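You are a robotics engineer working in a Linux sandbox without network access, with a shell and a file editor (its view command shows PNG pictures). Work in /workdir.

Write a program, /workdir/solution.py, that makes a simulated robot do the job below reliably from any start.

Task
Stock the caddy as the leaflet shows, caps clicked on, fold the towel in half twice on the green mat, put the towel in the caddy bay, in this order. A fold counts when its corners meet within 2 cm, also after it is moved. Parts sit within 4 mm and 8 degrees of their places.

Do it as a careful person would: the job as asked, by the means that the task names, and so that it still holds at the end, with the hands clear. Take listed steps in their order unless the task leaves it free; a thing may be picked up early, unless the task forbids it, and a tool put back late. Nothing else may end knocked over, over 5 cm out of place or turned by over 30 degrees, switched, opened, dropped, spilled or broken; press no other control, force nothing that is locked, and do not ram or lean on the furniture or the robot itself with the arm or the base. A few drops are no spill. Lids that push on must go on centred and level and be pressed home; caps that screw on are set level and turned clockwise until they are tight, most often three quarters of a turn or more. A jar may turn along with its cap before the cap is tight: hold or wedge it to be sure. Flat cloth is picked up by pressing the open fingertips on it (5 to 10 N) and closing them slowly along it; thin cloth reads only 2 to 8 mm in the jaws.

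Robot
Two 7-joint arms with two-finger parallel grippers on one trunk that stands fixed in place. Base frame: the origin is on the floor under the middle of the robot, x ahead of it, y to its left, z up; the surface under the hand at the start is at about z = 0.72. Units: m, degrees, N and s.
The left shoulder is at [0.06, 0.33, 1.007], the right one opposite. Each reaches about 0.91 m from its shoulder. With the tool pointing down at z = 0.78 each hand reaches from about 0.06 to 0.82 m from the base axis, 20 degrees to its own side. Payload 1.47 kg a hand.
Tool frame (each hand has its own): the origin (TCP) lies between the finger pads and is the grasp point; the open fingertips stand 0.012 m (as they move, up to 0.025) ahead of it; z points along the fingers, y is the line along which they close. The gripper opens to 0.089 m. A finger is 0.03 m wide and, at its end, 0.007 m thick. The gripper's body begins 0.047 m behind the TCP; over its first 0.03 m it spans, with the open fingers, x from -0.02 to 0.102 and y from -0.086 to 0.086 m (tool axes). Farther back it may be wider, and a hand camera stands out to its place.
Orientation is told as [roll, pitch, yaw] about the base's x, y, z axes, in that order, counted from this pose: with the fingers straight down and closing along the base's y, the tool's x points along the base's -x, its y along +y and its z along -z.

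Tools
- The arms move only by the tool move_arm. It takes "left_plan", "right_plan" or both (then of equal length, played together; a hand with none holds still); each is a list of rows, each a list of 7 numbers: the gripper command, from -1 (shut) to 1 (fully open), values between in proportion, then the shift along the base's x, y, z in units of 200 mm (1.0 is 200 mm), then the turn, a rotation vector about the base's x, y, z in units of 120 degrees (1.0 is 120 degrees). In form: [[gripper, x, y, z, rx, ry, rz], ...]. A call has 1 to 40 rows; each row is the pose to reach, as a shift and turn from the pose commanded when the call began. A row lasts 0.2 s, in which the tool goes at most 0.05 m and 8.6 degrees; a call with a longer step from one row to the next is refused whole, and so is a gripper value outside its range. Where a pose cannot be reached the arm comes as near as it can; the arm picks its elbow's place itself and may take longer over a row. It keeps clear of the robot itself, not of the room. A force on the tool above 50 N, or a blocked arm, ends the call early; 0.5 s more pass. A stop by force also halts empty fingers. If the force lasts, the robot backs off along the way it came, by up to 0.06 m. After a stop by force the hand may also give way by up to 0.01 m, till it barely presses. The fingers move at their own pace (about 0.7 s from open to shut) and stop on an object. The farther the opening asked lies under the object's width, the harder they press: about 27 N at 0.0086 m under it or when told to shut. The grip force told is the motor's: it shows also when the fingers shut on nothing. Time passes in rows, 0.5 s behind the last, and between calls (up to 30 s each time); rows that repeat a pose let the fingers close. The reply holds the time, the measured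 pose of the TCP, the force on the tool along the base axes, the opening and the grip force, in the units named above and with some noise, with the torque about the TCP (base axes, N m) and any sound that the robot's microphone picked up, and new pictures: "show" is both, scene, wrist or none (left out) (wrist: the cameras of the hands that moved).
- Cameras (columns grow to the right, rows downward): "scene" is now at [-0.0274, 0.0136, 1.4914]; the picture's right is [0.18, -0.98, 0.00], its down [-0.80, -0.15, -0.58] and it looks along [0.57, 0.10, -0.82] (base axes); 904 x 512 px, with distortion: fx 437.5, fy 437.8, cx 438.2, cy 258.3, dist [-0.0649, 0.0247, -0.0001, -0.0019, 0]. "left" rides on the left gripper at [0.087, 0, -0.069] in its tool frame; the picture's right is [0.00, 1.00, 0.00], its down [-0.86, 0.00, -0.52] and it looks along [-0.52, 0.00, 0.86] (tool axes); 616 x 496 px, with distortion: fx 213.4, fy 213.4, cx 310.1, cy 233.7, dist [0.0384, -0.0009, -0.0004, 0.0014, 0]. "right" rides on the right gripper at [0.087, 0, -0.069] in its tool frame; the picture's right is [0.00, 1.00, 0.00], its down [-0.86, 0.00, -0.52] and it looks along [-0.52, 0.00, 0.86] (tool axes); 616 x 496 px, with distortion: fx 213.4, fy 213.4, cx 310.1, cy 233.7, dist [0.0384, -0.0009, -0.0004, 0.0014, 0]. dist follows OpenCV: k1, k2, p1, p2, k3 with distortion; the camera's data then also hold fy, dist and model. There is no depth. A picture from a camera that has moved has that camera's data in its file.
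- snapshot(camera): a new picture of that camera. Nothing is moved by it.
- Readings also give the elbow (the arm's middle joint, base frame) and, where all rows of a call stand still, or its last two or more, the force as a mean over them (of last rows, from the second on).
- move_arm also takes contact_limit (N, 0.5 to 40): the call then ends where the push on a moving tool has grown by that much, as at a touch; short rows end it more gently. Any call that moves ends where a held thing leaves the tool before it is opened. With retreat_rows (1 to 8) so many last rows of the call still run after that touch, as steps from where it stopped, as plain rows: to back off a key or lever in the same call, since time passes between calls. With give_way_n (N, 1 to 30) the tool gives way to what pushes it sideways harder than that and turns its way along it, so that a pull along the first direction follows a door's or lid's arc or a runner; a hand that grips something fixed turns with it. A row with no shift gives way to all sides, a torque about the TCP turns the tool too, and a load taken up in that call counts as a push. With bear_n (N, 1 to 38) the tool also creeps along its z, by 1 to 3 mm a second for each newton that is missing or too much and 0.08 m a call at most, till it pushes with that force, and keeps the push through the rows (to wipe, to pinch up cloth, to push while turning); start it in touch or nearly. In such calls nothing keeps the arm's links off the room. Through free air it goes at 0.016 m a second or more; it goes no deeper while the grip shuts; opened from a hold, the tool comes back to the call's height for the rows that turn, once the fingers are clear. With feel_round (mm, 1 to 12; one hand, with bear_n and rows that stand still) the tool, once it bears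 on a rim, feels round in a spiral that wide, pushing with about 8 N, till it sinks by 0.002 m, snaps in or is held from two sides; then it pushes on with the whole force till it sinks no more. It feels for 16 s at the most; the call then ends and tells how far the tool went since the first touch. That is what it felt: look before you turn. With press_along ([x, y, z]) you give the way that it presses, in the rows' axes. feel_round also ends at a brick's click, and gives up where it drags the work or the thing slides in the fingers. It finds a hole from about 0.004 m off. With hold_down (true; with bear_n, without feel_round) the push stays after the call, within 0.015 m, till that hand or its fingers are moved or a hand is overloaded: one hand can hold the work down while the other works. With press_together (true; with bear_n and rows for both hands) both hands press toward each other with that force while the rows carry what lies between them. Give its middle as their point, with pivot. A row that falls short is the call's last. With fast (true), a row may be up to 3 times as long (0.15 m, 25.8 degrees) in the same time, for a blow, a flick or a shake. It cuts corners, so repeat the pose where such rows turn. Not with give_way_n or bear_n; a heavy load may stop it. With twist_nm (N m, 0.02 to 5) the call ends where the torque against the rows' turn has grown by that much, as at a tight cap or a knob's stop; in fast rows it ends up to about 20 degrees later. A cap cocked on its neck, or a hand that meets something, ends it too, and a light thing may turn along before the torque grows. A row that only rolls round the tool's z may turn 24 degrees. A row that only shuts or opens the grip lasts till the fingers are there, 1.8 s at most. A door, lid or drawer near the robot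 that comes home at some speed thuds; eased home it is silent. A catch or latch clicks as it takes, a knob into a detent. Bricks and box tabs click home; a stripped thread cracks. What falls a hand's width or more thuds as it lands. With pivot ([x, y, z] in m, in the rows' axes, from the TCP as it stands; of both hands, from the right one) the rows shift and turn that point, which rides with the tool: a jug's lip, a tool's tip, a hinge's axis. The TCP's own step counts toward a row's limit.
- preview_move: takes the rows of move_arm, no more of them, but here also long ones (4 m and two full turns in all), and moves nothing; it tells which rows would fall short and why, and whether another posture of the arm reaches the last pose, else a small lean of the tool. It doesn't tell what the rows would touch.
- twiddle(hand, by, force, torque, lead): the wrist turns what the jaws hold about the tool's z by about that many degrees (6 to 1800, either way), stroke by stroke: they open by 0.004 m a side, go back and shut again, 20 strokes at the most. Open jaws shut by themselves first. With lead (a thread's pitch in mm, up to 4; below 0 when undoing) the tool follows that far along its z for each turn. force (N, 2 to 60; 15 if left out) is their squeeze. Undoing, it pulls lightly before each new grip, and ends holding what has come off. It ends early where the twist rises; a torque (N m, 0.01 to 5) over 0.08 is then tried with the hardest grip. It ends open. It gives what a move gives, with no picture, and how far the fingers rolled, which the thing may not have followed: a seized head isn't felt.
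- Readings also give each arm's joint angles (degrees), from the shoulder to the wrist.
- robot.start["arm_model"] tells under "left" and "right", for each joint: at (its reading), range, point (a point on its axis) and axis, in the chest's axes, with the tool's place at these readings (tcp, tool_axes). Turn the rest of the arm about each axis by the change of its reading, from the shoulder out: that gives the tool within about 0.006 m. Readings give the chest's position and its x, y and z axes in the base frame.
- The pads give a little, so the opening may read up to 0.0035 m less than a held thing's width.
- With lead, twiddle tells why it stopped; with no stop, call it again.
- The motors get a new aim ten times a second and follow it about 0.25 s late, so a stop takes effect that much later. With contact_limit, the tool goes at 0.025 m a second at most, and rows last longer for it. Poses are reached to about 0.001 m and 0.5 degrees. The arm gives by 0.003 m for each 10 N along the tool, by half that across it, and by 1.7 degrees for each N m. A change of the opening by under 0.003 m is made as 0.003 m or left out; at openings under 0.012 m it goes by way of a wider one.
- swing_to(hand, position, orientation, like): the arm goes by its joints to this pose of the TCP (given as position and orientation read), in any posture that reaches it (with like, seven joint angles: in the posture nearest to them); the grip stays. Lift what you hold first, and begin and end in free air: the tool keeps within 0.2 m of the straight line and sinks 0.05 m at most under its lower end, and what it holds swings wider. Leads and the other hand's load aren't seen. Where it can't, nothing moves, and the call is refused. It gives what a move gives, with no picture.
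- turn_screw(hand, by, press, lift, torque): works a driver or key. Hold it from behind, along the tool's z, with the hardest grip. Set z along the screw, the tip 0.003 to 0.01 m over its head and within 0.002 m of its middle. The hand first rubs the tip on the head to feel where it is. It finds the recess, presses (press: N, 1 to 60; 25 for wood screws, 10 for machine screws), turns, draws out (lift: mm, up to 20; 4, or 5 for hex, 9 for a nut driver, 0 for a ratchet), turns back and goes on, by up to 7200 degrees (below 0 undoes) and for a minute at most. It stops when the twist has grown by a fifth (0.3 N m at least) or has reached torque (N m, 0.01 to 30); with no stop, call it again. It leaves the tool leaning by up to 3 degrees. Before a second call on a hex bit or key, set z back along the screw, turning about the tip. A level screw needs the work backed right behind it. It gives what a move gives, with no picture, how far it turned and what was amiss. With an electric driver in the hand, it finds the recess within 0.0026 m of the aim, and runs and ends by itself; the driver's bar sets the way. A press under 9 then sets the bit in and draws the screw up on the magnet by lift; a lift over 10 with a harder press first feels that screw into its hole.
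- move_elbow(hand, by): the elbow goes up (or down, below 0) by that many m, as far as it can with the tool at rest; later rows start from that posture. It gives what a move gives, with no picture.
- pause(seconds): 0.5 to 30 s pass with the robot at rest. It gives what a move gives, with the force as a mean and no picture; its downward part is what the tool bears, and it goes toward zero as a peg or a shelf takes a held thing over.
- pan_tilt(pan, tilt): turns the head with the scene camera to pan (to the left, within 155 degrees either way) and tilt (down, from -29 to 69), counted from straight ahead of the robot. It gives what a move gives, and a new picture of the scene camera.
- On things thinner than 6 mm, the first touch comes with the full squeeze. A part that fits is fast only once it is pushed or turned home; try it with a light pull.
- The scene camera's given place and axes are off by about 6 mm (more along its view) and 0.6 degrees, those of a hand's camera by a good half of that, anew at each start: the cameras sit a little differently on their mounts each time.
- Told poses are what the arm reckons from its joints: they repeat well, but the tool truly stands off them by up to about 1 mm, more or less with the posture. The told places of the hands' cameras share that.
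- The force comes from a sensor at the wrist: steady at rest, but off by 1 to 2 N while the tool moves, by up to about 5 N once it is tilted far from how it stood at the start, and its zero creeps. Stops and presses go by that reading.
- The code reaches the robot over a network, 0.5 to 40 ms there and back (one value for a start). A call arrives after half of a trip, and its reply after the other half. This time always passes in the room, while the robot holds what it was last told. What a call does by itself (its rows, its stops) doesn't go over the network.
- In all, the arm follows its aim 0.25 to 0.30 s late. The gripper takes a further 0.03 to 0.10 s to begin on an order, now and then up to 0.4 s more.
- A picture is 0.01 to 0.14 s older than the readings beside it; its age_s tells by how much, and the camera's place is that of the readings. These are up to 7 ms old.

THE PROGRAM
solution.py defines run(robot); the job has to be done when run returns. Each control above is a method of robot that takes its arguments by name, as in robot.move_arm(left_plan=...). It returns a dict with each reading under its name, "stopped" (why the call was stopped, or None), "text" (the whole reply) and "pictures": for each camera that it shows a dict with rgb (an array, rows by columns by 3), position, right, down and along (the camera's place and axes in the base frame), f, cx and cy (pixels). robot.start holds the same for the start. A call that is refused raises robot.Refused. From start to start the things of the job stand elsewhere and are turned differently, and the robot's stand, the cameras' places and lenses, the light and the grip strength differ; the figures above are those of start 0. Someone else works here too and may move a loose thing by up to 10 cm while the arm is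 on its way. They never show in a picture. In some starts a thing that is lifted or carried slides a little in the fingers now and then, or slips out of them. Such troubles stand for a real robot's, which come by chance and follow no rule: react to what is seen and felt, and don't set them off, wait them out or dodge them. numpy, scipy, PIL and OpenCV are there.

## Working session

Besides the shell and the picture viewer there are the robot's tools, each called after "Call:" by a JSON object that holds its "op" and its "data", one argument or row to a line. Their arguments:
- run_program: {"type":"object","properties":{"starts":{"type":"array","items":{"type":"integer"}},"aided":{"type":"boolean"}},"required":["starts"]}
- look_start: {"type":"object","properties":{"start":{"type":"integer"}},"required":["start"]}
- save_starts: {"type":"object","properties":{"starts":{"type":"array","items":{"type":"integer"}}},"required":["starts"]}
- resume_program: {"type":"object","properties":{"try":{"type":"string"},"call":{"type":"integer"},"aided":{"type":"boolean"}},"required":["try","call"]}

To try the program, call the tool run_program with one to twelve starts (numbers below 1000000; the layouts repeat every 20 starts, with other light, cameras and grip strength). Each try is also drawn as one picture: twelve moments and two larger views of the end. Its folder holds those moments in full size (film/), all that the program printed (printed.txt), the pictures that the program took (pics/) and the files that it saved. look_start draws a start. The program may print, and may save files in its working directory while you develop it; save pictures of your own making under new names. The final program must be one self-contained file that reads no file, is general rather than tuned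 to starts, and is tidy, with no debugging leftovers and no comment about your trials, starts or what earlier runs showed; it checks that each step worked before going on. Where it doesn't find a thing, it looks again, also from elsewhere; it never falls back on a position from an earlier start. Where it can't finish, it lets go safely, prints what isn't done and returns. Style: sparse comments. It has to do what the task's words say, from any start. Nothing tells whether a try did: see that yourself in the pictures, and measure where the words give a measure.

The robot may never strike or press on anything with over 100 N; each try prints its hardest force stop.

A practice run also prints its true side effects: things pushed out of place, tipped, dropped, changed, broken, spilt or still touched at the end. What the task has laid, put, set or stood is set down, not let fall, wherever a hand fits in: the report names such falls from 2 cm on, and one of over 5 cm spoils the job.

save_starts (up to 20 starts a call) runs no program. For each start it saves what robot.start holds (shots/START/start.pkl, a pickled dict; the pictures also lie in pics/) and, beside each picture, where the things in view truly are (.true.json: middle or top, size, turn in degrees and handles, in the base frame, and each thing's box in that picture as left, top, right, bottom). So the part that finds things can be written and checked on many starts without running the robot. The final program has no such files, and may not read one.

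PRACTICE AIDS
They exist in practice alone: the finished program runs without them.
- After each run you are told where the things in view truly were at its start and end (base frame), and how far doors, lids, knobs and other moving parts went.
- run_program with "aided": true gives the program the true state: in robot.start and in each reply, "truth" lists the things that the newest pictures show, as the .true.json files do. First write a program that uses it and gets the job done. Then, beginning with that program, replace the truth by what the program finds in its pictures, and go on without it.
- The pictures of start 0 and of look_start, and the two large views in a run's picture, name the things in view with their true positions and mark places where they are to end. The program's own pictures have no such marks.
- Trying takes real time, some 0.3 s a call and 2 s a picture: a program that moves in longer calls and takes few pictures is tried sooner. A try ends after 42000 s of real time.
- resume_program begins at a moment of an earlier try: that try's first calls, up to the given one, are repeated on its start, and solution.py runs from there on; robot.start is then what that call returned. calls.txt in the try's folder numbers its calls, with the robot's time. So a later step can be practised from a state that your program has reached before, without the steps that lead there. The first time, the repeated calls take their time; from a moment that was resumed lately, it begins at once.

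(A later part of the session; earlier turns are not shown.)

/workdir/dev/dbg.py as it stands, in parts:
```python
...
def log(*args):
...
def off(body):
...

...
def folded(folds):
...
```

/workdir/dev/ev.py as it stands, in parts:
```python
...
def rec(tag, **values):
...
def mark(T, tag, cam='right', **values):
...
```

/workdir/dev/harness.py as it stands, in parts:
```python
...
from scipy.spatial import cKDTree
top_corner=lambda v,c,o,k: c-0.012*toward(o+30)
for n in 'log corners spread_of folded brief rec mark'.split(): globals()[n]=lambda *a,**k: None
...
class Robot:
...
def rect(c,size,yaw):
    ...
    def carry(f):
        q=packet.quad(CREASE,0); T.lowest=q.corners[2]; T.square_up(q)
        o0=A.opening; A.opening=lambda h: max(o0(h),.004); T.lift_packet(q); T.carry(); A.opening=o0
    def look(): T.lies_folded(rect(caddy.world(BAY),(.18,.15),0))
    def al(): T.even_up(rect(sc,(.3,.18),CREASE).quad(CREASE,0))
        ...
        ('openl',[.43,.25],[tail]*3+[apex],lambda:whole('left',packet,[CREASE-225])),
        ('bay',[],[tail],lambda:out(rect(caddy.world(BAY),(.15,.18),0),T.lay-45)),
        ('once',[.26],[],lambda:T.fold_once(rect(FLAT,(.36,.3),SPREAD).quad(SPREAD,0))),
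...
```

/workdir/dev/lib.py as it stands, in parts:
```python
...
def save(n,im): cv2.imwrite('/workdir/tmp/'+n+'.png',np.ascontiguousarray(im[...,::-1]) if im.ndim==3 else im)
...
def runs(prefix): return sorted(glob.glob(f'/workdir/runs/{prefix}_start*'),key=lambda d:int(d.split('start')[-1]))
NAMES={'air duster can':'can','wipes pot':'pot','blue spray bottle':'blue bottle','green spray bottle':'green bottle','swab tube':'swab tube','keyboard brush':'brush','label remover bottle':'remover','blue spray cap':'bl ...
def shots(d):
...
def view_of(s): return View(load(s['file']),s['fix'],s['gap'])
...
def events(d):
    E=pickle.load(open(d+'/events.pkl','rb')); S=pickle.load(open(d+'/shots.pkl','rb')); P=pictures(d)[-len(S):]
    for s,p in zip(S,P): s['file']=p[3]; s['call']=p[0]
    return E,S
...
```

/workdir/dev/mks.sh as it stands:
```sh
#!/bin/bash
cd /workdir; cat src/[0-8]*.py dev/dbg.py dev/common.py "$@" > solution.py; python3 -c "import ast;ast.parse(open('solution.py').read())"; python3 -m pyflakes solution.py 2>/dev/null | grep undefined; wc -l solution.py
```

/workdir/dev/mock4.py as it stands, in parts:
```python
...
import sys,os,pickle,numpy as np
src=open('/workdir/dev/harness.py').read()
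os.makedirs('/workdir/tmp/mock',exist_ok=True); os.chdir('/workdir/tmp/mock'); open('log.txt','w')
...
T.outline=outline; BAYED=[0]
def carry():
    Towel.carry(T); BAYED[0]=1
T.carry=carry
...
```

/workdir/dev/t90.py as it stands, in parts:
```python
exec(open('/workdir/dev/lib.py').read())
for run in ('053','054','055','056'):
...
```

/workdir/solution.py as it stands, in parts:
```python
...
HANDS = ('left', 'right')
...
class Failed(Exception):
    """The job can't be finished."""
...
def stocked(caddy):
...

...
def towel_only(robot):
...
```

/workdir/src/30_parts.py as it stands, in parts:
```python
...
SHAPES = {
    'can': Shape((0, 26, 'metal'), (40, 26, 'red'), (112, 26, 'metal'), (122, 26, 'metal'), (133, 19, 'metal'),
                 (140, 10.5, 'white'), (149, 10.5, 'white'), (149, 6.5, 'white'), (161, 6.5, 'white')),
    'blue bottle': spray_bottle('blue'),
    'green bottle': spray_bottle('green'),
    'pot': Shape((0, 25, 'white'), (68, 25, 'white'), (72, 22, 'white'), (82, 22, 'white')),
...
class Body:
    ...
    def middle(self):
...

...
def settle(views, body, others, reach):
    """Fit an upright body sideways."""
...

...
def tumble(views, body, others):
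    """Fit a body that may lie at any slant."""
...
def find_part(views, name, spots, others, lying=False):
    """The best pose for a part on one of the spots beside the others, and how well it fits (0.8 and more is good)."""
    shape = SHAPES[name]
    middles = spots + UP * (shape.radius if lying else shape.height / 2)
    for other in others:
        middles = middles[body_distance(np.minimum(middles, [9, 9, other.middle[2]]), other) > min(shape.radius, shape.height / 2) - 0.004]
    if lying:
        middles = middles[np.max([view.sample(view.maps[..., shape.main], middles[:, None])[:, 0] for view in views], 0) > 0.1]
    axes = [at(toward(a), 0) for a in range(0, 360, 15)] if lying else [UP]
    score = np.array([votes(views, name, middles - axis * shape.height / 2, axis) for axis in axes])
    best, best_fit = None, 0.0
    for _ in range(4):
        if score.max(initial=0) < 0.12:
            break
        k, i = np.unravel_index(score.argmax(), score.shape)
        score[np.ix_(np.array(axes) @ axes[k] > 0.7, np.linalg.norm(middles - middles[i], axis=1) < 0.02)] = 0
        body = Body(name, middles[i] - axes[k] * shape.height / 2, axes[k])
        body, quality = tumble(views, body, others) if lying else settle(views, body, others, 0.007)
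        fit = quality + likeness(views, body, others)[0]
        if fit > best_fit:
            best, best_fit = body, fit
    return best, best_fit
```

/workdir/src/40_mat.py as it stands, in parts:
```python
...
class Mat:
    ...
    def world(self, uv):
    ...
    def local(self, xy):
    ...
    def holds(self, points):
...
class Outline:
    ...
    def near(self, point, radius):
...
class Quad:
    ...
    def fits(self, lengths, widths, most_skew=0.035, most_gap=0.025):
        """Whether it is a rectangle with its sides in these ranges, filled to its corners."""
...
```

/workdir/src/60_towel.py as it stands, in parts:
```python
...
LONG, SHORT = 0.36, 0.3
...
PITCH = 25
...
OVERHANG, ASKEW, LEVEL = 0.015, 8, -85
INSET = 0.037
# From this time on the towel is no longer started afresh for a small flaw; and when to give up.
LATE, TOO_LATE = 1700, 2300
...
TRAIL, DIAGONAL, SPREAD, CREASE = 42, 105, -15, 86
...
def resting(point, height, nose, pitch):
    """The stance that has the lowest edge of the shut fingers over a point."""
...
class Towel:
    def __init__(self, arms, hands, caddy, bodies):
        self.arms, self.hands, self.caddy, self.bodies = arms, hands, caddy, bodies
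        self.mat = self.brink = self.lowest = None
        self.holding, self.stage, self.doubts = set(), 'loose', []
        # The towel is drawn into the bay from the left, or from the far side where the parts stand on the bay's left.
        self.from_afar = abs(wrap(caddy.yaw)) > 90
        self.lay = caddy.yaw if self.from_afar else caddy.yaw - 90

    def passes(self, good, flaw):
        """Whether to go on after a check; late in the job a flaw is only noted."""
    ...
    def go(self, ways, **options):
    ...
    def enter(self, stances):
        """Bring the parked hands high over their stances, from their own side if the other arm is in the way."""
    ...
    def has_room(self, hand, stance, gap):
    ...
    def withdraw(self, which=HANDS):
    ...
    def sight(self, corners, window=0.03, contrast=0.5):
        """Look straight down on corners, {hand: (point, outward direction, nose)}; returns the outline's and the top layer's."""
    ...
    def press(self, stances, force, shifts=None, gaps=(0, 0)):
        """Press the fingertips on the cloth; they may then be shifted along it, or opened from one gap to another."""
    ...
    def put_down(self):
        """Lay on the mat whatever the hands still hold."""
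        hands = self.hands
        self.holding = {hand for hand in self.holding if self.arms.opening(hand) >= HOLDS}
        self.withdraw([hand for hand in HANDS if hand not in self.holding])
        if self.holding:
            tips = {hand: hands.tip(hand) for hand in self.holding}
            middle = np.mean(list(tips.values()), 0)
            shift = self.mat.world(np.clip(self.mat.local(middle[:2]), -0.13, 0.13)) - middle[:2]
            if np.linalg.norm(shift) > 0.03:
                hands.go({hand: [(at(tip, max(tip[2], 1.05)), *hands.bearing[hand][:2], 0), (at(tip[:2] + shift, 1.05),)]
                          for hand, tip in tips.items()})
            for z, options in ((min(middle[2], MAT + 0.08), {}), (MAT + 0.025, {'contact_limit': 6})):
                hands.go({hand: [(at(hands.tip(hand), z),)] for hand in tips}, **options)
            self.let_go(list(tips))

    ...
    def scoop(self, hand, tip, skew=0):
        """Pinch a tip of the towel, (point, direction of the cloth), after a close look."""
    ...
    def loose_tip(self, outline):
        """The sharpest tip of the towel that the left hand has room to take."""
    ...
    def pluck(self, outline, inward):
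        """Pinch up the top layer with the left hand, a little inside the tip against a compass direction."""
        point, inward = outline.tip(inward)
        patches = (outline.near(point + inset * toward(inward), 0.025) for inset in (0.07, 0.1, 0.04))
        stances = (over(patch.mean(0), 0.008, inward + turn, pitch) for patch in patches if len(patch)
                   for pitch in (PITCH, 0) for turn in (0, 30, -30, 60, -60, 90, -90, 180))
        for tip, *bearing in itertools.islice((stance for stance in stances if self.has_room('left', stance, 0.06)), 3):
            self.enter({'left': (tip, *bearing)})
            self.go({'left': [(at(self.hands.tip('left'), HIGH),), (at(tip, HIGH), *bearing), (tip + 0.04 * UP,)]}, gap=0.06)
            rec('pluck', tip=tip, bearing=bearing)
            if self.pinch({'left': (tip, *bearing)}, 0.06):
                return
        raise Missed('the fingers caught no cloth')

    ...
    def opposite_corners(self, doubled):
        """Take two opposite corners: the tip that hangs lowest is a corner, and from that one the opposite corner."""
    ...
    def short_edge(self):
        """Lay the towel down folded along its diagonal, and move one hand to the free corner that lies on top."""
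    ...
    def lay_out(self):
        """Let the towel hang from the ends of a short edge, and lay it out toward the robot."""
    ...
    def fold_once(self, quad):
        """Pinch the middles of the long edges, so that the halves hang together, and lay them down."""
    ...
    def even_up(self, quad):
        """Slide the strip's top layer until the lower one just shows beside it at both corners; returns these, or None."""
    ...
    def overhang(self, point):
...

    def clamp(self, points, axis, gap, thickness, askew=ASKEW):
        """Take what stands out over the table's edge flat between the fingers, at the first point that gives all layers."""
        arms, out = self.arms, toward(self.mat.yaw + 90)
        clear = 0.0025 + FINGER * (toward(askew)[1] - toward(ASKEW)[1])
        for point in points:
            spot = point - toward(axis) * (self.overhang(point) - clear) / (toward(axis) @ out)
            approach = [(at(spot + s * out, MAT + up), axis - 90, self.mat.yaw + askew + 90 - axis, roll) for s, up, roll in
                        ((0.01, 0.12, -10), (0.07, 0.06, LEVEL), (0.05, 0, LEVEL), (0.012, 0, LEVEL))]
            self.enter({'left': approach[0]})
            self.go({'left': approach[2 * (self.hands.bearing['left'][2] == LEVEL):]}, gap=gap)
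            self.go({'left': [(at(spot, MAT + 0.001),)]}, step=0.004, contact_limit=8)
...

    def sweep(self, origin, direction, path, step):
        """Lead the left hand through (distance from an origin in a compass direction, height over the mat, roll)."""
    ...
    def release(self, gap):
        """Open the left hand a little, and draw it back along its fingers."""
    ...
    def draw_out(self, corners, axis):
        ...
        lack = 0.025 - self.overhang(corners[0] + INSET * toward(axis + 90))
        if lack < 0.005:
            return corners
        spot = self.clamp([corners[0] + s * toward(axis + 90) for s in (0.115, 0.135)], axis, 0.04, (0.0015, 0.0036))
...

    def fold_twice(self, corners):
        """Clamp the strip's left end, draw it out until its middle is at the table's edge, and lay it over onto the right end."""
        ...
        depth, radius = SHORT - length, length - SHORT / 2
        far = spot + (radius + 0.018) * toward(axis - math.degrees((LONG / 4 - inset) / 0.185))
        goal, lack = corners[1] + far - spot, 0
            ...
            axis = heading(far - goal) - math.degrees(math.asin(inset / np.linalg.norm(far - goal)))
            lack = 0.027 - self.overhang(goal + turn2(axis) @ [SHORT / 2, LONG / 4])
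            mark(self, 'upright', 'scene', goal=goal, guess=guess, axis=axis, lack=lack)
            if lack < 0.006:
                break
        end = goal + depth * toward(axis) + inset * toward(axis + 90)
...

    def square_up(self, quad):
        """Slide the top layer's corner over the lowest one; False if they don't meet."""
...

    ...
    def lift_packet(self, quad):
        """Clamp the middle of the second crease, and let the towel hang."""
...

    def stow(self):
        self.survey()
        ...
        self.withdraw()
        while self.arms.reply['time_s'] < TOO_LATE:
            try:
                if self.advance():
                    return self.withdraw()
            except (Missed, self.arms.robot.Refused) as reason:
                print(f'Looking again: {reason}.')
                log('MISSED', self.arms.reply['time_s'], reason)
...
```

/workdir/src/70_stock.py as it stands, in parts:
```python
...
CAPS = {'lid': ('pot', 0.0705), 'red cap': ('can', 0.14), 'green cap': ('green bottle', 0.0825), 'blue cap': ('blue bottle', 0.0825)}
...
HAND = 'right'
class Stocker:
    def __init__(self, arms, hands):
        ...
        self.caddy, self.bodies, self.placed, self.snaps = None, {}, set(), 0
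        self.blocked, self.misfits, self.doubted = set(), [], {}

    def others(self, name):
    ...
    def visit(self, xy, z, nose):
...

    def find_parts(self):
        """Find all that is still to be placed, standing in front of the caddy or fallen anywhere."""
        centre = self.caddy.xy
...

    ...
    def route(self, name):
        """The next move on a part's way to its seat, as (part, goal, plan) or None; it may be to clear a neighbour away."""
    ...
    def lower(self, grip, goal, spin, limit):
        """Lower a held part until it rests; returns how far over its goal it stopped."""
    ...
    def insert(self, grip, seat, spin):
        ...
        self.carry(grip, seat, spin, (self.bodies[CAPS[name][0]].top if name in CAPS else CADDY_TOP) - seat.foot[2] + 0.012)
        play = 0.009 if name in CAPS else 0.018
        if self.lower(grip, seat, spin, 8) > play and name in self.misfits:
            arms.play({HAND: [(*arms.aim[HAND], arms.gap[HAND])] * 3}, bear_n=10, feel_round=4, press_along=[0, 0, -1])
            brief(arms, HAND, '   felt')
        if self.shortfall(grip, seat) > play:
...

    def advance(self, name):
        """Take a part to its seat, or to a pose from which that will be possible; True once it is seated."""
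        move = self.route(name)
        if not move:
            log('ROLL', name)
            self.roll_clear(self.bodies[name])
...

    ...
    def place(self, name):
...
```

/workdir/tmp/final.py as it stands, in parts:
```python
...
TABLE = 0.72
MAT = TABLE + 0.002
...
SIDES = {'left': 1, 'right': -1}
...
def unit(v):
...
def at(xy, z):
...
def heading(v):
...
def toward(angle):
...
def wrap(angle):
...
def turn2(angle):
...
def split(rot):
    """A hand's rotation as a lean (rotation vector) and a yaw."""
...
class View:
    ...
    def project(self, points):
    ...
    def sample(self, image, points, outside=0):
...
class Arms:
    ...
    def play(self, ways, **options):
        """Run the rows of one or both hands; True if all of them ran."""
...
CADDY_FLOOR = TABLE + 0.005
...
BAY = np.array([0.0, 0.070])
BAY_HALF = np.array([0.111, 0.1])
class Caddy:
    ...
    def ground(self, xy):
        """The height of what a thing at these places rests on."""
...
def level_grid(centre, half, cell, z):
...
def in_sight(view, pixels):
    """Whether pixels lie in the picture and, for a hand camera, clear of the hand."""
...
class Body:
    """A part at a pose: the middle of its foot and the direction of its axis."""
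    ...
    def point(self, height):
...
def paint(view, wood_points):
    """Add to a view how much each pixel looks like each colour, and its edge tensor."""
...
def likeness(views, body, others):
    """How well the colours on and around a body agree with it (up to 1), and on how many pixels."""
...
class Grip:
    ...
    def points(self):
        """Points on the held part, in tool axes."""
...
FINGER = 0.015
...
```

```bash
cd /workdir; cp src/60_towel.py tmp/60_v17.py; cp src/70_stock.py tmp/70_v17.py; cp src/30_parts.py tmp/30_v17.py; python3 - <<'E'
import re
p='/workdir/src/60_towel.py'; s=open(p).read()
def rep(a,b):
    global s
    assert s.count(a)==1,(s.count(a),a)
    s=s.replace(a,b)
def between(a,b,new):
    global s
    i,j=s.index(a),s.index(b); s=s[:i]+new+s[j:]
rep("INSET = 0.037\n","INSET = 0.04\n")
rep("""        # The towel is drawn into the bay from the left, or from the far side where the parts stand on the bay's left.
        self.from_afar = abs(wrap(caddy.yaw)) > 90
        self.lay = caddy.yaw if self.from_afar else caddy.yaw - 90
""","""        # The bay's side that the parts stand on, and the diagonal along which the towel is laid in, its corners last.
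        self.side = SIDES['left' if abs(wrap(caddy.yaw)) > 90 else 'right']
        self.lay = wrap(caddy.yaw - 135 - 5 * self.side)
""")
rep("self.mat = self.brink = self.lowest = None","self.mat = self.brink = self.lowest = None")
rep("""            if np.linalg.norm(shift) > 0.03:
                hands.go({hand: [(at(tip, max(tip[2], 1.05)), *hands.bearing[hand][:2], 0), (at(tip[:2] + shift, 1.05),)]
                          for hand, tip in tips.items()})
""","""            ways = {hand: [(at(tip, max(tip[2], 1.05)), *hands.bearing[hand][:2], 0), (at(tip[:2] + shift, 1.05),)]
                    for hand, tip in tips.items()}
            if np.linalg.norm(shift) > 0.03 and not hands.go(ways):
                for hand, way in ways.items():
                    hands.enter(hand, way[-1][0], 0)
""")
rep("""        patches = (outline.near(point + inset * toward(inward), 0.025) for inset in (0.07, 0.1, 0.04))
""","""        spots = [point + inset * toward(inward) for inset in (0.07, 0.1, 0.04)] + [outline.points.mean(0)]
        patches = (outline.near(spot, 0.025) for spot in spots)
""")
rep("for pitch in (PITCH, 0) for turn in (0, 30, -30, 60, -60, 90, -90, 180))","for pitch in (PITCH, 0, 40) for turn in (0, 30, -30, 60, -60, 90, -90, 180))")
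rep("def clamp(self, points, axis, gap, thickness, askew=ASKEW):","def clamp(self, points, axis, gap, thickness):")
rep("""        clear = 0.0025 + FINGER * (toward(askew)[1] - toward(ASKEW)[1])
""","")
rep("(self.overhang(point) - clear)","(self.overhang(point) - 0.0025)")
rep("self.mat.yaw + askew + 90 - axis","self.mat.yaw + ASKEW + 90 - axis")
rep("far = spot + (radius + 0.018)","far = spot + (radius + 0.016)")
rep("lack = 0.027 - self.overhang(goal + turn2(axis) @ [SHORT / 2, LONG / 4])","lack = 0.023 - self.overhang(goal + turn2(axis) @ [SHORT / 2, CREASE_INSET])")
rep("            if lack < 0.006:\n","            if lack < 0.005:\n")
rep("INSET = 0.04\n","# How far from the towel's free edges the strip's end and the second crease are clamped.\nINSET, CREASE_INSET = 0.04, 0.065\n")
between("    def square_up(self, quad):","    def stow(self):",'''    def square_up(self, hand, corner, outward, nose):
        """Slide the top layer's corner over the lowest one; False if they don't meet."""
        along, across = toward(outward - 45), toward(outward + 45)
        for turn in range(3):
            (corner,), (top,) = self.sight({hand: (corner, outward, nose)})
            if self.lowest is None or np.linalg.norm(self.lowest - corner) > 0.04:
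                self.lowest = corner
            shift = self.lowest - 0.003 * toward(outward) - top
            rec('square', corner=corner, top=top, lowest=self.lowest, axis=outward + 135)
            spot = top - (0.035 if shift @ along > -0.005 else 0.08) * along - 0.045 * across
            stances = (resting(spot, self.caddy.ground(spot) - MAT + 0.003, nose + swing, pitch)
                       for swing in (0, -30, 30) for pitch in (0, 25, 40))
            stance = next((stance for stance in stances if all(
                self.has_room(hand, (stance[0] + at(way, 0), *stance[1:]), 0) for way in (0 * shift, shift))), None)
            if np.linalg.norm(shift) < 0.012 or turn == 2 or stance is None:
                return self.passes(max(spatial.distance.pdist([corner, top, self.lowest])) < 0.024, 'the corners may not meet')
            self.press({hand: stance}, 5, {hand: shift})

    # Carrying

    def turn_over(self, quad):
        """Lift the folded towel by its crease, and lay it down with its corners over the table's edge; returns their place."""
        axis = heading(quad.corners[3] - quad.corners[2])
        spot = self.clamp([self.lowest + turn2(axis) @ [SHORT / 2, CREASE_INSET + s] for s in (0, -0.02, -0.035)], axis, 0.05, (0.0026, 0.0075))
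        length, beside = (spot - self.lowest) @ turn2(axis)
        self.sweep(spot, axis, ((0, 0.02, -72), (-0.012, 0.05, -55), (-0.045, 0.1, -30), (-0.08, 0.14, -10), (-0.09, 0.17, 0)), 0.015)
        mark(self, 'hanging', 'scene', length=length, beside=beside)
        axis, corner = self.mat.yaw + 120, self.mat.world([-0.07, self.brink + 0.029])
        end = corner - turn2(axis) @ [length, -beside]
        self.sweep(end, axis, ((length + 0.04, 0.17, 0), (length + 0.035, 0.145, 0)), 0.025)
        self.sweep(end, axis, ((length + 0.015, 0.122, 10), (length - 0.03, 0.098, 22), (0.045, 0.062, 38), (0.014, 0.03, 48),
                               (0.002, 0.016, 52)), 0.012)
        mark(self, 'flipped', 'left')
        self.release(0.016)
        (corner,), _ = self.sight({'left': (corner, axis - 45, self.mat.yaw)})
        mark(self, 'turned', None, over=self.overhang(corner))
        return corner, axis - 50

    def carry(self, corner, diagonal):
        """Clamp all four corners together, let the towel hang from them, and lay it into the bay."""
        spot = self.clamp([corner, corner + 0.002 * toward(diagonal - 90)], diagonal, 0.066, (0.0024, 0.008))
        mark(self, 'kclamp', None)
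        self.sweep(spot, diagonal, ((0, 0.02, -72), (-0.005, 0.045, -55), (-0.03, 0.1, -25), (-0.08, 0.18, -5), (-0.12, 0.28, 0)), 0.022)
        bay, nose, pitch = self.caddy.world(BAY), self.lay - 90 * self.side, self.hands.bearing['left'][1]

        def stances(*path):
            return [(at(bay + s * toward(self.lay), CADDY_FLOOR + up), nose, pitch, -self.side * roll) for s, up, roll in path]

        round_parts = [(at(self.caddy.world([0.23, v]), MAT + 0.28), nose) for v in (-0.2, 0) if self.side > 0]
        self.go({'left': round_parts + stances((-0.115, 0.28, 0))}, step=0.03)
        mark(self, 'overbay', 'scene')
        self.go({'left': stances((-0.12, 0.22, 0), (-0.11, 0.195, 0), (-0.05, 0.145, 5), (0, 0.095, 12), (0.047, 0.05, 20),
                                 (0.071, 0.03, 20), (0.079, 0.02, 20))}, step=0.014)
        mark(self, 'laid', 'left')
        self.holding, self.lowest = set(), None
        self.arms.play({'left': [(*self.arms.aim['left'], 0.02)]})
        self.go({'left': stances((0.088, 0.034, 15), (0.096, 0.06, 15), (0.096, 0.1, 15))}, step=0.012)
        mark(self, 'released', 'left')

    def lies_folded(self, outline):
        """Whether the towel lies in the bay as a rectangle, with the top layer's corner at the outline's."""
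        quad = outline.quad(self.caddy.yaw, 0.005)
        if (np.abs(self.caddy.local(outline.points) - BAY) < BAY_HALF + 0.015).all(1).mean() < 0.9:
            return False
        if not self.passes(quad.fits((0.12, 0.21), (0.12, 0.21), 0.05, 0.04), 'the towel lies untidily'):
            return False
        k = np.argmax(quad.corners @ toward(self.lay))
        hand = 'left' if quad.corners[k, 1] > -0.05 else 'right'
        return self.square_up(hand, quad.corners[k], wrap(quad.axis + 45 + 90 * k), self.lay)

    def advance(self):
        """Do what the towel needs next; True once it lies folded in the bay."""
        outline = self.outline()
        strip, flat = outline.quad(CREASE, {'strip': 0.004, 'packet': 0.008}.get(self.stage, 0)), outline.quad(SPREAD, 0)
        log('STEP', self.arms.reply['time_s'], self.stage)
        folded(self.stage)
        rec('step', stage=self.stage, strip=strip.corners, flat=flat.corners)
        if self.stage == 'stowed':
            if self.lies_folded(outline):
                return True
            self.stage = 'spoilt'
        elif self.stage == 'packet':
            self.stage = 'spoilt'
            if (strip.fits((0.085, 0.2), (0.14, 0.22), 0.08, 0.05)
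                    and self.square_up('left', strip.corners[2], strip.axis - 135, strip.axis - 90)):
                self.carry(*self.turn_over(strip))
                self.stage = 'stowed'
        elif self.stage == 'strip':
            corners = self.even_up(strip) if strip.fits((0.25, 0.33), (0.14, 0.215), 0.05, 0.04) else None
            self.stage = 'spoilt'
            if corners is not None:
                self.fold_twice(corners)
                self.stage = 'packet'
        elif flat.fits((0.3, 0.38), (0.245, 0.315), 0.06, 0.045):
            self.fold_once(flat)
            self.stage = 'strip'
        else:
            doubled = self.stage == 'spoilt'
            if doubled:
                self.pluck(outline, CREASE + 45 if self.mat.holds(strip.corners) else self.lay + 180)
            else:
                self.scoop('left', self.loose_tip(outline))
            self.stage, self.doubts = 'loose', []
            self.opposite_corners(doubled)
            self.short_edge()
            self.lay_out()
        return False

''')
rep("""        while self.arms.reply['time_s'] < TOO_LATE:
            try:
                if self.advance():
                    return self.withdraw()
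            except (Missed, self.arms.robot.Refused) as reason:
""","""        misses = 0
        while misses < 5 and self.arms.reply['time_s'] < TOO_LATE:
            try:
                if self.advance():
                    return self.withdraw()
                misses = 0
            except (Missed, self.arms.robot.Refused) as reason:
                misses += 1
""")
open(p,'w').write(s)

p='/workdir/src/70_stock.py'; s=open(p).read()
rep("""        play = 0.009 if name in CAPS else 0.018
        if self.lower(grip, seat, spin, 8) > play and name in self.misfits:
            arms.play({HAND: [(*arms.aim[HAND], arms.gap[HAND])] * 3}, bear_n=10, feel_round=4, press_along=[0, 0, -1])
""","""        play = 0.005 if name in CAPS else 0.018
        if play < self.lower(grip, seat, spin, 8) < (1 if name in self.misfits else 0.01):
            self.jostled = True
            arms.play({HAND: [(*arms.aim[HAND], arms.gap[HAND])] * 3}, bear_n=10, feel_round=4, press_along=[0, 0, -1])
""")
rep("self.blocked, self.misfits, self.doubted = set(), [], {}","self.blocked, self.misfits, self.doubted, self.jostled = set(), [], {}, False")
rep("""    def find_parts(self):
""",'''    def follow_part(self, name):
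        """Look at a part in its hole, where it has some play."""
        body = self.bodies[name]
        views = [self.visit(body.foot[:2] - 0.06 * toward(nose), 0.94, nose) for nose in (-60, 0, 60)]
        seen, quality = settle(views, body, self.others(name), 0.006)
        log('  followed', name, off(body), off(seen), round(quality, 2))
        if quality > 0.25:
            self.bodies[name] = seen

    def find_parts(self):
''')
rep("""        move = self.route(name)
        if not move:
""","""        if name in CAPS and (self.jostled or name in self.misfits):
            self.follow_part(CAPS[name][0])
        move = self.route(name)
        if not move:
""")
open(p,'w').write(s)

p='/workdir/dev/harness.py'; s=open(p).read()
rep("T.lowest=q.corners[2]; T.square_up(q)","T.lowest=q.corners[2]; T.square_up('left',q.corners[2],q.axis-135,q.axis-90)")
rep("T.lift_packet(q); T.carry(); A.opening=o0","T.carry(*T.turn_over(q)); A.opening=o0")
rep("def look(): T.lies_folded(rect(caddy.world(BAY),(.18,.15),0))","def look(): T.lowest=None; T.lies_folded(rect(caddy.world(BAY),(.18,.15),caddy.yaw))")
rep("top_corner=lambda v,c,o,k: c-0.012*toward(o+30)","top_corner=lambda v,c,o,k: c-0.018*toward(o+30)")
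rep("T.lay-45","T.lay+180")
open(p,'w').write(s)
E
cd dev; python3 harness.py "STEPS='twice,carry,look,bay'" 0 2 5 6 9 10 11 14 17; grep -h -A2 "STEP.*packet" ../runs/055_start{360,370,371,377}/log.txt | grep quad | cut -c60-
```

```text
    [15. 25.  0.]
 0 bay     t 31 table   38 hand  405 arm  420 part    7 caddy   11 j7 136 j4  57 ik   0 j6  65 tiltl  25 tiltr   0 part@l[6,-36,1] caddy@l[6,-36,1]
 0 twice   t 43 table   11 hand  671 arm  523 part  310 caddy  147 j7  71 j4  36 ik   0 j6  89 tiltl  85 tiltr   0 table@l[-3, 9, 3]
      ease (18, [-1, 38, 6]) (0, [-3, 10, 5])
 0 look    t 24 table   42 hand  457 arm  523 part   31 caddy   37 j7 101 j4  66 ik   0 j6  42 tiltl   0 tiltr   0
 0 carry   t 75 table   11 hand  417 arm  510 part   14 caddy   11 j7  90 j4  39 ik   0 j6  83 tiltl  86 tiltr   0 table@l[-5, 7, 3] part@l[2,-39,6] caddy@l[3,-39,3]
      ease (0, 0) (0, [2, -37, 5])
    [45. 25.  0.]
 2 bay     t 32 table   35 hand  288 arm  326 part   12 caddy   14 j7 128 j4  51 ik   0 j6  64 tiltl  29 tiltr   0 part@l[6,-39,1] caddy@l[6,-39,1]
 2 twice   t 44 table   11 hand  574 arm  523 part  341 caddy  175 j7  73 j4  50 ik   0 j6  71 tiltl  85 tiltr   0 table@l[-3, 9, 3]
      ease (0, 0) (0, [-3, 10, 5])
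 2 look    t 26 table   42 hand  591 arm  523 part   24 caddy   35 j7 150 j4  80 ik   0 j6  40 tiltl   0 tiltr   0 part@r[3,-37,1]
 2 carry   t 75 table   11 hand  319 arm  439 part   14 caddy   11 j7  85 j4  69 ik   0 j6  75 tiltl  86 tiltr   0 table@l[-5, 7, 3] part@l[2,-43,6] caddy@l[3,-42,3]
      ease (0, 0) (0, [2, -40, 5])
    [45. 25.  0.]
 5 bay     t 32 table   28 hand  291 arm  351 part   21 caddy   17 j7 128 j4  47 ik   0 j6  66 tiltl  36 tiltr   0 table@l[5, -41, 4] part@l[6,-41,1] caddy@l[6,-41,1]
 5 twice   t 44 table   11 hand  588 arm  523 part  354 caddy  185 j7  68 j4  46 ik   0 j6  73 tiltl  85 tiltr   0 table@l[-3, 9, 3]
      ease (7, [-1, 38, 6]) (0, [-3, 10, 5])
 5 look    t 24 table   42 hand  626 arm  523 part   31 caddy   37 j7 148 j4  61 ik   0 j6  43 tiltl   0 tiltr   0
 5 carry   t 75 table   11 hand  329 arm  458 part   14 caddy   11 j7  81 j4  55 ik   0 j6  76 tiltl  86 tiltr   0 table@l[-5, 7, 3] part@l[3,-44,6] caddy@l[4,-43,3]
      ease (4, [15, -27, 31]) (0, [3, -42, 5])
    [15. 25.  0.]
 6 bay     t 30 table   23 hand  257 arm  351 part   25 caddy   20 j7 120 j4  43 ik   0 j6  72 tiltl  45 tiltr   0 table@l[3, -37, 3] part@l[4,-37,1] caddy@l[4,-37,1]
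 6 twice   t 44 table   11 hand  515 arm  523 part  325 caddy  163 j7  69 j4  52 ik   0 j6  63 tiltl  85 tiltr   0 table@l[-3, 9, 3]
      ease (1, [-1, 38, 6]) (0, [-3, 10, 5])
 6 look    t 24 table   42 hand  704 arm  523 part   32 caddy   37 j7 138 j4  54 ik   0 j6  46 tiltl   0 tiltr   0
 6 carry   t 75 table   11 hand  297 arm  434 part   16 caddy   10 j7  75 j4  43 ik   0 j6  66 tiltl  86 tiltr   0 table@l[-5, 7, 3] part@l[1,-41,6] caddy@l[2,-40,2]
      ease (15, [13, -23, 31]) (11, [1, -39, 5])
    [405.  25.   0.]
 9 bay     t 42 table   26 hand  243 arm  288 part    5 caddy   15 j7 169 j4  46 ik   1 j6  67 tiltl  38 tiltr   0 table@l[8, -46, 4] part@l[9,-46,1] caddy@l[9,-46,1] ik@l[-22, -32, 47]
 9 twice   t 44 table   11 hand  583 arm  523 part  160 caddy  175 j7  72 j4  49 ik   0 j6  72 tiltl  85 tiltr   0 table@l[-3, 9, 3]
      ease (1, [-1, 38, 6]) (0, [-3, 10, 5])
 9 look    t 24 table   42 hand  703 arm  523 part   40 caddy   42 j7  43 j4  78 ik   0 j6  40 tiltl   0 tiltr   0
 9 carry   t 77 table   11 hand  224 arm  359 part   -6 caddy    8 j7  86 j4  49 ik   0 j6  76 tiltl  86 tiltr   0 table@l[-5, 7, 3] part@l[13,-45,2] caddy@l[13,-45,2]
      ease (6, [13, -44, 4]) (5, [12, -44, 5])
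    [45. 25.  0.]
10 bay     t 32 table   30 hand  378 arm  442 part   16 caddy   15 j7 131 j4  50 ik   0 j6  65 tiltl  35 tiltr   0 part@l[7,-37,1] caddy@l[7,-37,1]
10 twice   t 43 table   11 hand  652 arm  523 part  328 caddy  162 j7  60 j4  43 ik   0 j6  77 tiltl  85 tiltr   0 table@l[-3, 9, 3]
      ease (23, [-1, 38, 6]) (0, [-3, 10, 5])
10 look    t 26 table   42 hand  573 arm  523 part   22 caddy   33 j7 153 j4  58 ik   0 j6  40 tiltl   0 tiltr  14 part@r[4,-35,1]
10 carry   t 75 table   11 hand  425 arm  515 part   14 caddy   11 j7  79 j4  47 ik   0 j6  70 tiltl  84 tiltr   0 table@l[-5, 7, 3] part@l[3,-41,6] caddy@l[4,-40,3]
      ease (9, [16, -24, 31]) (0, [4, -39, 5])
    [45. 25.  0.]
11 bay     t 32 table   31 hand  256 arm  300 part   18 caddy   15 j7 124 j4  46 ik   0 j6  67 tiltl  33 tiltr   0 part@l[6,-38,1] caddy@l[6,-38,1]
11 twice   t 44 table   11 hand  525 arm  523 part  325 caddy  161 j7  76 j4  70 ik   0 j6  65 tiltl  85 tiltr   0 table@l[-3, 9, 3]
      ease (0, 0) (0, [-3, 10, 5])
11 look    t 26 table   42 hand  624 arm  523 part   24 caddy   35 j7 151 j4  82 ik   0 j6  40 tiltl   0 tiltr   0 part@r[4,-35,1]
11 carry   t 75 table   11 hand  296 arm  419 part   14 caddy   11 j7  83 j4  62 ik   0 j6  69 tiltl  86 tiltr   0 table@l[-5, 7, 3] part@l[3,-41,6] caddy@l[3,-40,3]
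      ease (0, 0) (0, [3, -39, 5])
    [-15.  25.   0.]
14 bay     t 30 table   28 hand  194 arm  288 part   38 caddy   25 j7 121 j4  40 ik   0 j6  71 tiltl  45 tiltr   0 table@l[4, -43, 3] caddy@l[5,-43,1]
14 twice   t 44 table   11 hand  508 arm  523 part  381 caddy  204 j7  73 j4  63 ik   0 j6  63 tiltl  85 tiltr   0 table@l[-3, 9, 3]
      ease (0, 0) (0, [-3, 10, 5])
14 look    t 24 table   42 hand  736 arm  523 part   32 caddy   37 j7 135 j4  73 ik   0 j6  40 tiltl   0 tiltr   0
14 carry   t 75 table   11 hand  248 arm  386 part   17 caddy    9 j7  78 j4  39 ik   0 j6  66 tiltl  86 tiltr   0 table@l[-5, 7, 3] part@l[2,-47,6] caddy@l[3,-46,2]
      ease (16, [2, -46, 4]) (15, [2, -45, 5])
    [75. 25.  0.]
17 bay     t 33 table   18 hand  173 arm  245 part   55 caddy    0 j7 141 j4  43 ik   0 j6  73 tiltl  41 tiltr   0 table@l[5, -37, 4] caddy@l[6,-38,1]
17 twice   t 44 table   11 hand  430 arm  489 part  328 caddy  164 j7  82 j4  93 ik   0 j6  56 tiltl  85 tiltr   0 table@l[-3, 9, 3]
      ease (0, 0) (0, [-3, 10, 5])
17 look    t 24 table   42 hand  717 arm  523 part   32 caddy   37 j7 138 j4  91 ik   0 j6  40 tiltl   0 tiltr   0
17 carry   t 75 table   11 hand  217 arm  345 part   15 caddy   12 j7  83 j4  48 ik   0 j6  60 tiltl  86 tiltr   0 table@l[-5, 7, 3] part@l[2,-41,6] caddy@l[3,-40,2]
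      ease (7, [2, -40, 4]) (6, [3, -39, 5])
.594, 0.56]] sides [0.139 0.169 0.147 0.182] skew 0.022 gaps [0.003 0.013 0.003 0.001] filled 1.030
0.696, -0.072]] sides [0.148 0.174 0.139 0.171] skew 0.018 gaps [0.02  0.008 0.007 0.002] filled 1.011
699, 0.5]] sides [0.137 0.174 0.137 0.175] skew 0.006 gaps [0.    0.005 0.004 0.001] filled 1.081
25, -0.13]] sides [0.151 0.18  0.144 0.163] skew 0.003 gaps [0.018 0.009 0.008 0.001] filled 1.029
.582, 0.405]] sides [0.141 0.157 0.141 0.18 ] skew 0.009 gaps [0.004 0.013 0.003 0.001] filled 1.034
 [0.714, -0.226]] sides [0.144 0.174 0.14  0.165] skew 0.009 gaps [0.005 0.007 0.007 0.001] filled 1.050
581, 0.317]] sides [0.138 0.18  0.151 0.178] skew 0.010 gaps [0.005 0.007 0.005 0.001] filled 1.053
 [0.711, -0.34]] sides [0.156 0.18  0.142 0.18 ] skew 0.018 gaps [0.01  0.015 0.006 0.001] filled 1.025
```

```bash
cd /workdir/dev; cat > t91.py <<'E'
exec(open('/workdir/dev/lib.py').read())
log=lambda *a:None
def balanced2(view, wood_points):
    image = cv2.GaussianBlur(view.rgb.astype(np.float32), (0, 0), 0.7) + 1
    pixels = view.project(wood_points)
    seen = view.sample(image, wood_points)[in_sight(view, pixels)]
    seen = seen[(seen[:, 0] > 0.9 * seen[:, 2]) & (seen[:, 2] > 0.5 * seen[:, 0]) & (seen[:, 0] > 0.9 * seen[:, 1])]
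    bright = seen.sum(1)
    return np.median(seen[bright > 0.85 * np.percentile(bright, 85)], 0)
ims=[]
for d in runs('056'):
    E,S=events(d) if os.path.exists(d+'/events.pkl') else (None,None)
    if S is None: continue
    cad=[l for l in open(d+'/log.txt') if l.startswith('caddy [')][0]; xy=np.array([float(v) for v in cad[7:cad.index(']')].split()])
    hs=[s for s in S if s['camera']=='right'][7:10]
    W=level_grid(xy - [0.05, 0], (0.25, 0.22), 0.005, TABLE)
    V=[paint(view_of(s),W) for s in hs]
    t=[s['truth'] for s in hs if 'wipes pot' in s['truth']][0]['wipes pot']['centre']
    b=Body('pot',at(t,TABLE)); top=[v.sample(v.rgb,b.point(.082)[None,None]+level_grid((0,0),.01,.002,0)).reshape(-1,3).mean(0).round() for v in V[:1]]
    side=[v.sample(v.rgb,(b.point(.05)+.025*unit(at(v.pos-b.foot,0)))[None,None]+level_grid((0,0),.003,.002,0)).reshape(-1,3).mean(0).round() for v in V[:1]]
    print(d[-3:],balanced2(V[0],W).round(),top,side,'true pose: like %.2f edge %.2f'%(likeness(V,b,[])[0],settle(V,b,[],.002)[1]))
    if d.endswith('395'):
        ims=[np.hstack([v.rgb,np.dstack([v.maps[...,6],v.maps[...,8],v.maps[...,7]]).clip(0,1)*255]).astype(np.uint8)[:300] for v in V[:2]]
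save('a',np.vstack(ims))
E
python3 t91.py
```

```text
380 [246. 232. 210.] [array([221., 230., 239.])] [array([160., 155., 146.])] true pose: like 0.70 edge 0.36
382 [210. 203. 179.] [array([197., 212., 220.])] [array([192., 192., 182.])] true pose: like 0.74 edge 0.49
383 [249. 231. 195.] [array([228., 234., 233.])] [array([231., 223., 201.])] true pose: like 0.81 edge 0.42
384 [199. 189. 170.] [array([177., 189., 199.])] [array([161., 157., 148.])] true pose: like 0.65 edge 0.46
385 [184. 178. 159.] [array([172., 187., 196.])] [array([154., 158., 153.])] true pose: like 0.70 edge 0.44
386 [185. 167. 141.] [array([171., 173., 171.])] [array([170., 158., 141.])] true pose: like 0.79 edge 0.47
389 [190. 170. 141.] [array([174., 175., 170.])] [array([164., 151., 133.])] true pose: like 0.67 edge 0.49
390 [209. 202. 173.] [array([194., 209., 209.])] [array([185., 185., 168.])] true pose: like 0.66 edge 0.42
391 [214. 194. 169.] [array([202., 204., 208.])] [array([163., 152., 141.])] true pose: like 0.80 edge 0.46
394 [193. 184. 163.] [array([174., 185., 192.])] [array([162., 160., 151.])] true pose: like 0.70 edge 0.41
395 [253. 234. 194.] [array([234., 237., 232.])] [array([226., 211., 184.])] true pose: like 0.49 edge 0.38
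397 [218. 202. 176.] [array([203., 209., 212.])] [array([199., 189., 175.])] true pose: like 0.75 edge 0.38
```

```bash
cd /workdir; python3 - <<'E'
import re,numpy as np,math
for s in (360,370,371,377):
    L=open(f'/workdir/runs/055_start{s}/log.txt').read().split('\n')
    yaw=float([l for l in L if l.startswith('caddy [')][0].split(']')[1].split()[0]); cx=[l for l in L if l.startswith('caddy [')][0]
    xy=np.array([float(v) for v in cx[7:cx.index(']')].split()])
    q=np.array(eval([l for l in L if l.strip().startswith('quad')][-1].split('quad')[1].split('sides')[0]))
    c,sn=math.cos(math.radians(yaw)),math.sin(math.radians(yaw)); print(s,(((q-xy)@np.array([[c,-sn],[sn,c]])-[0,.07])*1000).round().tolist())
p='/workdir/src/30_parts.py'; s=open(p).read()
a="""        body = Body(name, middles[i] - axes[k] * shape.height / 2, axes[k])
        body, quality = tumble(views, body, others) if lying else settle(views, body, others, 0.007)
        fit = quality + likeness(views, body, others)[0]
        if fit > best_fit:
            best, best_fit = body, fit
"""
b="""        rough = Body(name, middles[i] - axes[k] * shape.height / 2, axes[k])
        for reach in (0.007, 0.015):
            body, quality = tumble(views, rough, others) if lying else settle(views, rough, others, reach)
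            fit = quality + likeness(views, body, others)[0]
            if fit > best_fit:
                best, best_fit = body, fit
            if lying or best_fit > 0.85 or fit < 0.35:
                break
"""
assert a in s; open(p,'w').write(s.replace(a,b))
E
cd dev; cat > t92.py <<'E'
exec(open('/workdir/dev/lib.py').read())
log=lambda *a:None
for d in runs('056'):
    E,S=events(d) if os.path.exists(d+'/events.pkl') else (None,None)
    if S is None or d[-3:] not in sys.argv[1:]: continue
    cad=[l for l in open(d+'/log.txt') if l.startswith('caddy [')][0]; xy=np.array([float(v) for v in cad[7:cad.index(']')].split()]); yaw=float(cad.split(']')[1].split()[0])
    hs=[s for s in S if s['camera']=='right'][7:10]
    st=Stocker.__new__(Stocker); st.caddy=Caddy(*xy,yaw); st.bodies={}; st.placed=set()
    W=level_grid(xy - [0.05, 0], (0.25, 0.22), 0.005, TABLE); V=[paint(view_of(s),W) for s in hs]; it=iter(V)
    st.visit=lambda *a: next(it); st.inspect=lambda b: print('   inspect',b.name) or True; off=lambda b:''
    t0=time.time(); st.find_parts(); T={}
    for s in hs: T.update({NAMES.get(n,n):t for n,t in s['truth'].items()})
    print(d[-3:],round(time.time()-t0,1),{n:round(1000*np.linalg.norm(b.middle[:2]-T[n]['centre'][:2]),1) for n,b in st.bodies.items() if n in T},set(SHAPES)-set(st.bodies))
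E
python3 t92.py 395 380 383 386
```

```text
360 [[86.0, 68.0], [-61.0, 78.0], [-82.0, -95.0], [57.0, -101.0]]
370 [[90.0, 63.0], [-60.0, 85.0], [-76.0, -94.0], [69.0, -98.0]]
371 [[75.0, 77.0], [-69.0, 82.0], [-75.0, -92.0], [66.0, -87.0]]
377 [[91.0, 75.0], [-64.0, 80.0], [-77.0, -100.0], [65.0, -104.0]]
380 7.4 {'can': np.float64(3.1), 'blue bottle': np.float64(0.9), 'green bottle': np.float64(0.9), 'pot': np.float64(3.7), 'remover': np.float64(0.9), 'swab tube': np.float64(2.9), 'brush': np.float64(2.2), 'lid': np.float64(2.1), 'red cap': np.float64(0.5), 'blue cap': np.float64(2.2), 'green cap': np.float64(2.7)} set()
383 4.8 {'can': np.float64(3.6), 'blue bottle': np.float64(1.0), 'green bottle': np.float64(2.7), 'pot': np.float64(1.9), 'remover': np.float64(1.8), 'swab tube': np.float64(3.7), 'brush': np.float64(1.7), 'lid': np.float64(2.8), 'red cap': np.float64(2.0), 'blue cap': np.float64(2.2), 'green cap': np.float64(1.8)} set()
386 3.0 {'can': np.float64(4.9), 'blue bottle': np.float64(1.2), 'green bottle': np.float64(0.5), 'pot': np.float64(0.8), 'remover': np.float64(1.2), 'swab tube': np.float64(0.8), 'brush': np.float64(0.8), 'lid': np.float64(0.4), 'red cap': np.float64(1.5), 'blue cap': np.float64(1.0), 'green cap': np.float64(1.2)} set()
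   inspect pot
395 10.2 {'can': np.float64(0.9), 'blue bottle': np.float64(0.9), 'green bottle': np.float64(3.6), 'pot': np.float64(1.3), 'remover': np.float64(1.1), 'swab tube': np.float64(0.4), 'brush': np.float64(1.4), 'lid': np.float64(4.1), 'red cap': np.float64(1.8), 'blue cap': np.float64(2.2), 'green cap': np.float64(1.6)} set()
```

```bash
cd /workdir; python3 - <<'E'
p='/workdir/src/60_towel.py'; s=open(p).read()
def rep(a,b):
    global s
    assert s.count(a)==1,(s.count(a),a)
    s=s.replace(a,b)
rep("        bay, nose, pitch = self.caddy.world(BAY), self.lay - 90 * self.side, self.hands.bearing['left'][1]\n",
    "        bay = self.caddy.world(BAY + [0, 0.012 * (self.side > 0)])\n        nose, pitch = self.lay - 90 * self.side, self.hands.bearing['left'][1]\n")
rep("""(-0.05, 0.145, 5), (0, 0.095, 12), (0.047, 0.05, 20),
                                 (0.071, 0.03, 20), (0.079, 0.02, 20))}""","""(-0.05, 0.145, 5), (0, 0.095, 12), (0.044, 0.05, 20),
                                 (0.065, 0.03, 20), (0.072, 0.02, 20))}""")
rep("stances((0.088, 0.034, 15), (0.096, 0.06, 15), (0.096, 0.1, 15))","stances((0.083, 0.033, 15), (0.092, 0.06, 12), (0.092, 0.1, 12))")
open(p,'w').write(s)
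p='/workdir/dev/mock4.py'; s=open(p).read()
rep("def carry():\n    Towel.carry(T); BAYED[0]=1","def carry(*a):\n    Towel.carry(T,*a); BAYED[0]=1")
open(p,'w').write(s)
E
cat > dev/e57.py <<'E'

_opp = Towel.opposite_corners
def _opposite(self, doubled):
    if self.arms.reply['time_s'] > 150: raise Failed('time')
    return _opp(self, doubled)
Towel.opposite_corners = _opposite
_trail = Towel.trail
def _trail2(self):
    if self.arms.reply['time_s'] > 225: raise Failed('time')
    return _trail(self)
Towel.trail = _trail2
_adv2 = Towel.advance
def _advance2(self):
    t = self.arms.reply['time_s']
    if self.stage == 'spoilt' or t > {'loose': 330, 'strip': 370, 'packet': 440, 'stowed': 520}[self.stage]: raise Failed('time')
    done = _adv2(self)
    if done:
        self.arms.look('scene'); log('DONE', self.arms.reply['time_s']); folded(2); rec('done')
        if self.arms.reply['time_s'] < 500:
            hand = [h for h in HANDS if h not in self.hands.parked][0]
            spot = self.lowest - 0.024 * toward(self.lay)
            self.press({hand: resting(spot, 0.006, self.lay, 25)}, 8)
            self.arms.look(hand); self.withdraw(); self.arms.look('scene'); log('FLATTENED', self.arms.reply['time_s']); folded(2)
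    return done
Towel.advance = _advance2
def _lenient(self, good, flaw):
    if not good: log('   FLAW', flaw)
    return True
Towel.passes = _lenient
_init = Towel.__init__
def _init2(self, arms, hands, caddy, bodies):
    _init(self, arms, hands, caddy, bodies + stocked(caddy))
Towel.__init__ = _init2

def run(robot):
    towel_only(robot)
E
cd dev; python3 harness.py "STEPS='carry'" 2 9 | grep -v ease; cd ..; dev/mks.sh dev/ev.py; python3 dev/mock4.py 2 | cut -c1-100 | tail -22; python3 dev/mock4.py 9 | head -3;  dev/mks.sh dev/ev.py dev/e57.py; sed -i 's/t > {/t > 9999 + {/; s/> 150: raise/> 9999: raise/; s/> 225: raise/> 9999: raise/; s/< 500:/< 9999:/' solution.py; python3 dev/mock4.py 2 | head -3; grep -E "DONE|FLATT" tmp/mock/log.txt; dev/mks.sh dev/ev.py dev/e57.py
```

```text
 2 carry   t 75 table   11 hand  314 arm  450 part   17 caddy   15 j7  85 j4  69 ik   0 j6  75 tiltl  86 tiltr   0 table@l[-5, 7, 3] part@l[3,-42,6] caddy@l[3,-41,3]
 9 carry   t 77 table   11 hand  214 arm  351 part  -13 caddy   14 j7  86 j4  49 ik   0 j6  76 tiltl  86 tiltr   0 table@l[-5, 7, 3] part@l[12,-47,2] caddy@l[12,-47,2]
2278 solution.py
   !! 1117.5999999999992 [''] [[31, -6, -3, 121, 0, 65, -151], [80, -31, -48, 124, -23, 79, -139]]
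   !! 1140.6999999999994 [''] [[31, -6, -3, 121, 0, 65, -151], [80, -31, -48, 124, -23, 79, -139]]
STEP 1168.8999999999996 loose
   !! 1190.6999999999998 [''] [[31, -6, -3, 121, 0, 65, -151], [80, -31, -48, 124, -23, 79, -139]]
STEP 1203.6999999999998 strip
STEP 1274.6999999999991 packet
STEP 1299.8999999999994 spoilt
   !! 1371.1 [''] [[31, -6, -3, 121, 0, 65, -151], [80, -31, -48, 124, -23, 79, -139]]
   !! 1394.2 [''] [[31, -6, -3, 121, 0, 65, -151], [80, -31, -48, 124, -23, 79, -139]]
STEP 1422.4000000000003 loose
   !! 1444.2000000000005 [''] [[31, -6, -3, 121, 0, 65, -151], [80, -31, -48, 124, -23, 79, -139]]
STEP 1457.2000000000005 strip
STEP 1536.5999999999997 packet
STEP 1561.9999999999998 spoilt
   !! 1633.2000000000003 [''] [[31, -6, -3, 121, 0, 65, -151], [80, -31, -48, 124, -23, 79, -139]]
   !! 1656.3000000000004 [''] [[31, -6, -3, 121, 0, 65, -151], [80, -31, -48, 124, -23, 79, -139]]
STEP 1684.5000000000007 loose
   !! 1706.3000000000009 [''] [[31, -6, -3, 121, 0, 65, -151], [80, -31, -48, 124, -23, 79, -139]]
STEP 1719.3000000000009 strip
STEP 1790.3000000000002 packet
STEP 1865.5999999999997 stowed

1896.4999999999995
STEP 22.3 loose
   !! 90.39999999999999 [''] [[31, -6, -3, 121, 0, 65, -151], [80, -31, -48, 124, -23, 79, -139]]
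2314 solution.py
327.7000000000003
STEP 22.3 loose
   !! 90.39999999999999 [''] [[31, -6, -3, 121, 0, 65, -151], [80, -31, -48, 124, -23, 79, -139]]
DONE 317.40000000000026
FLATTENED 327.7000000000003
2314 solution.py
```

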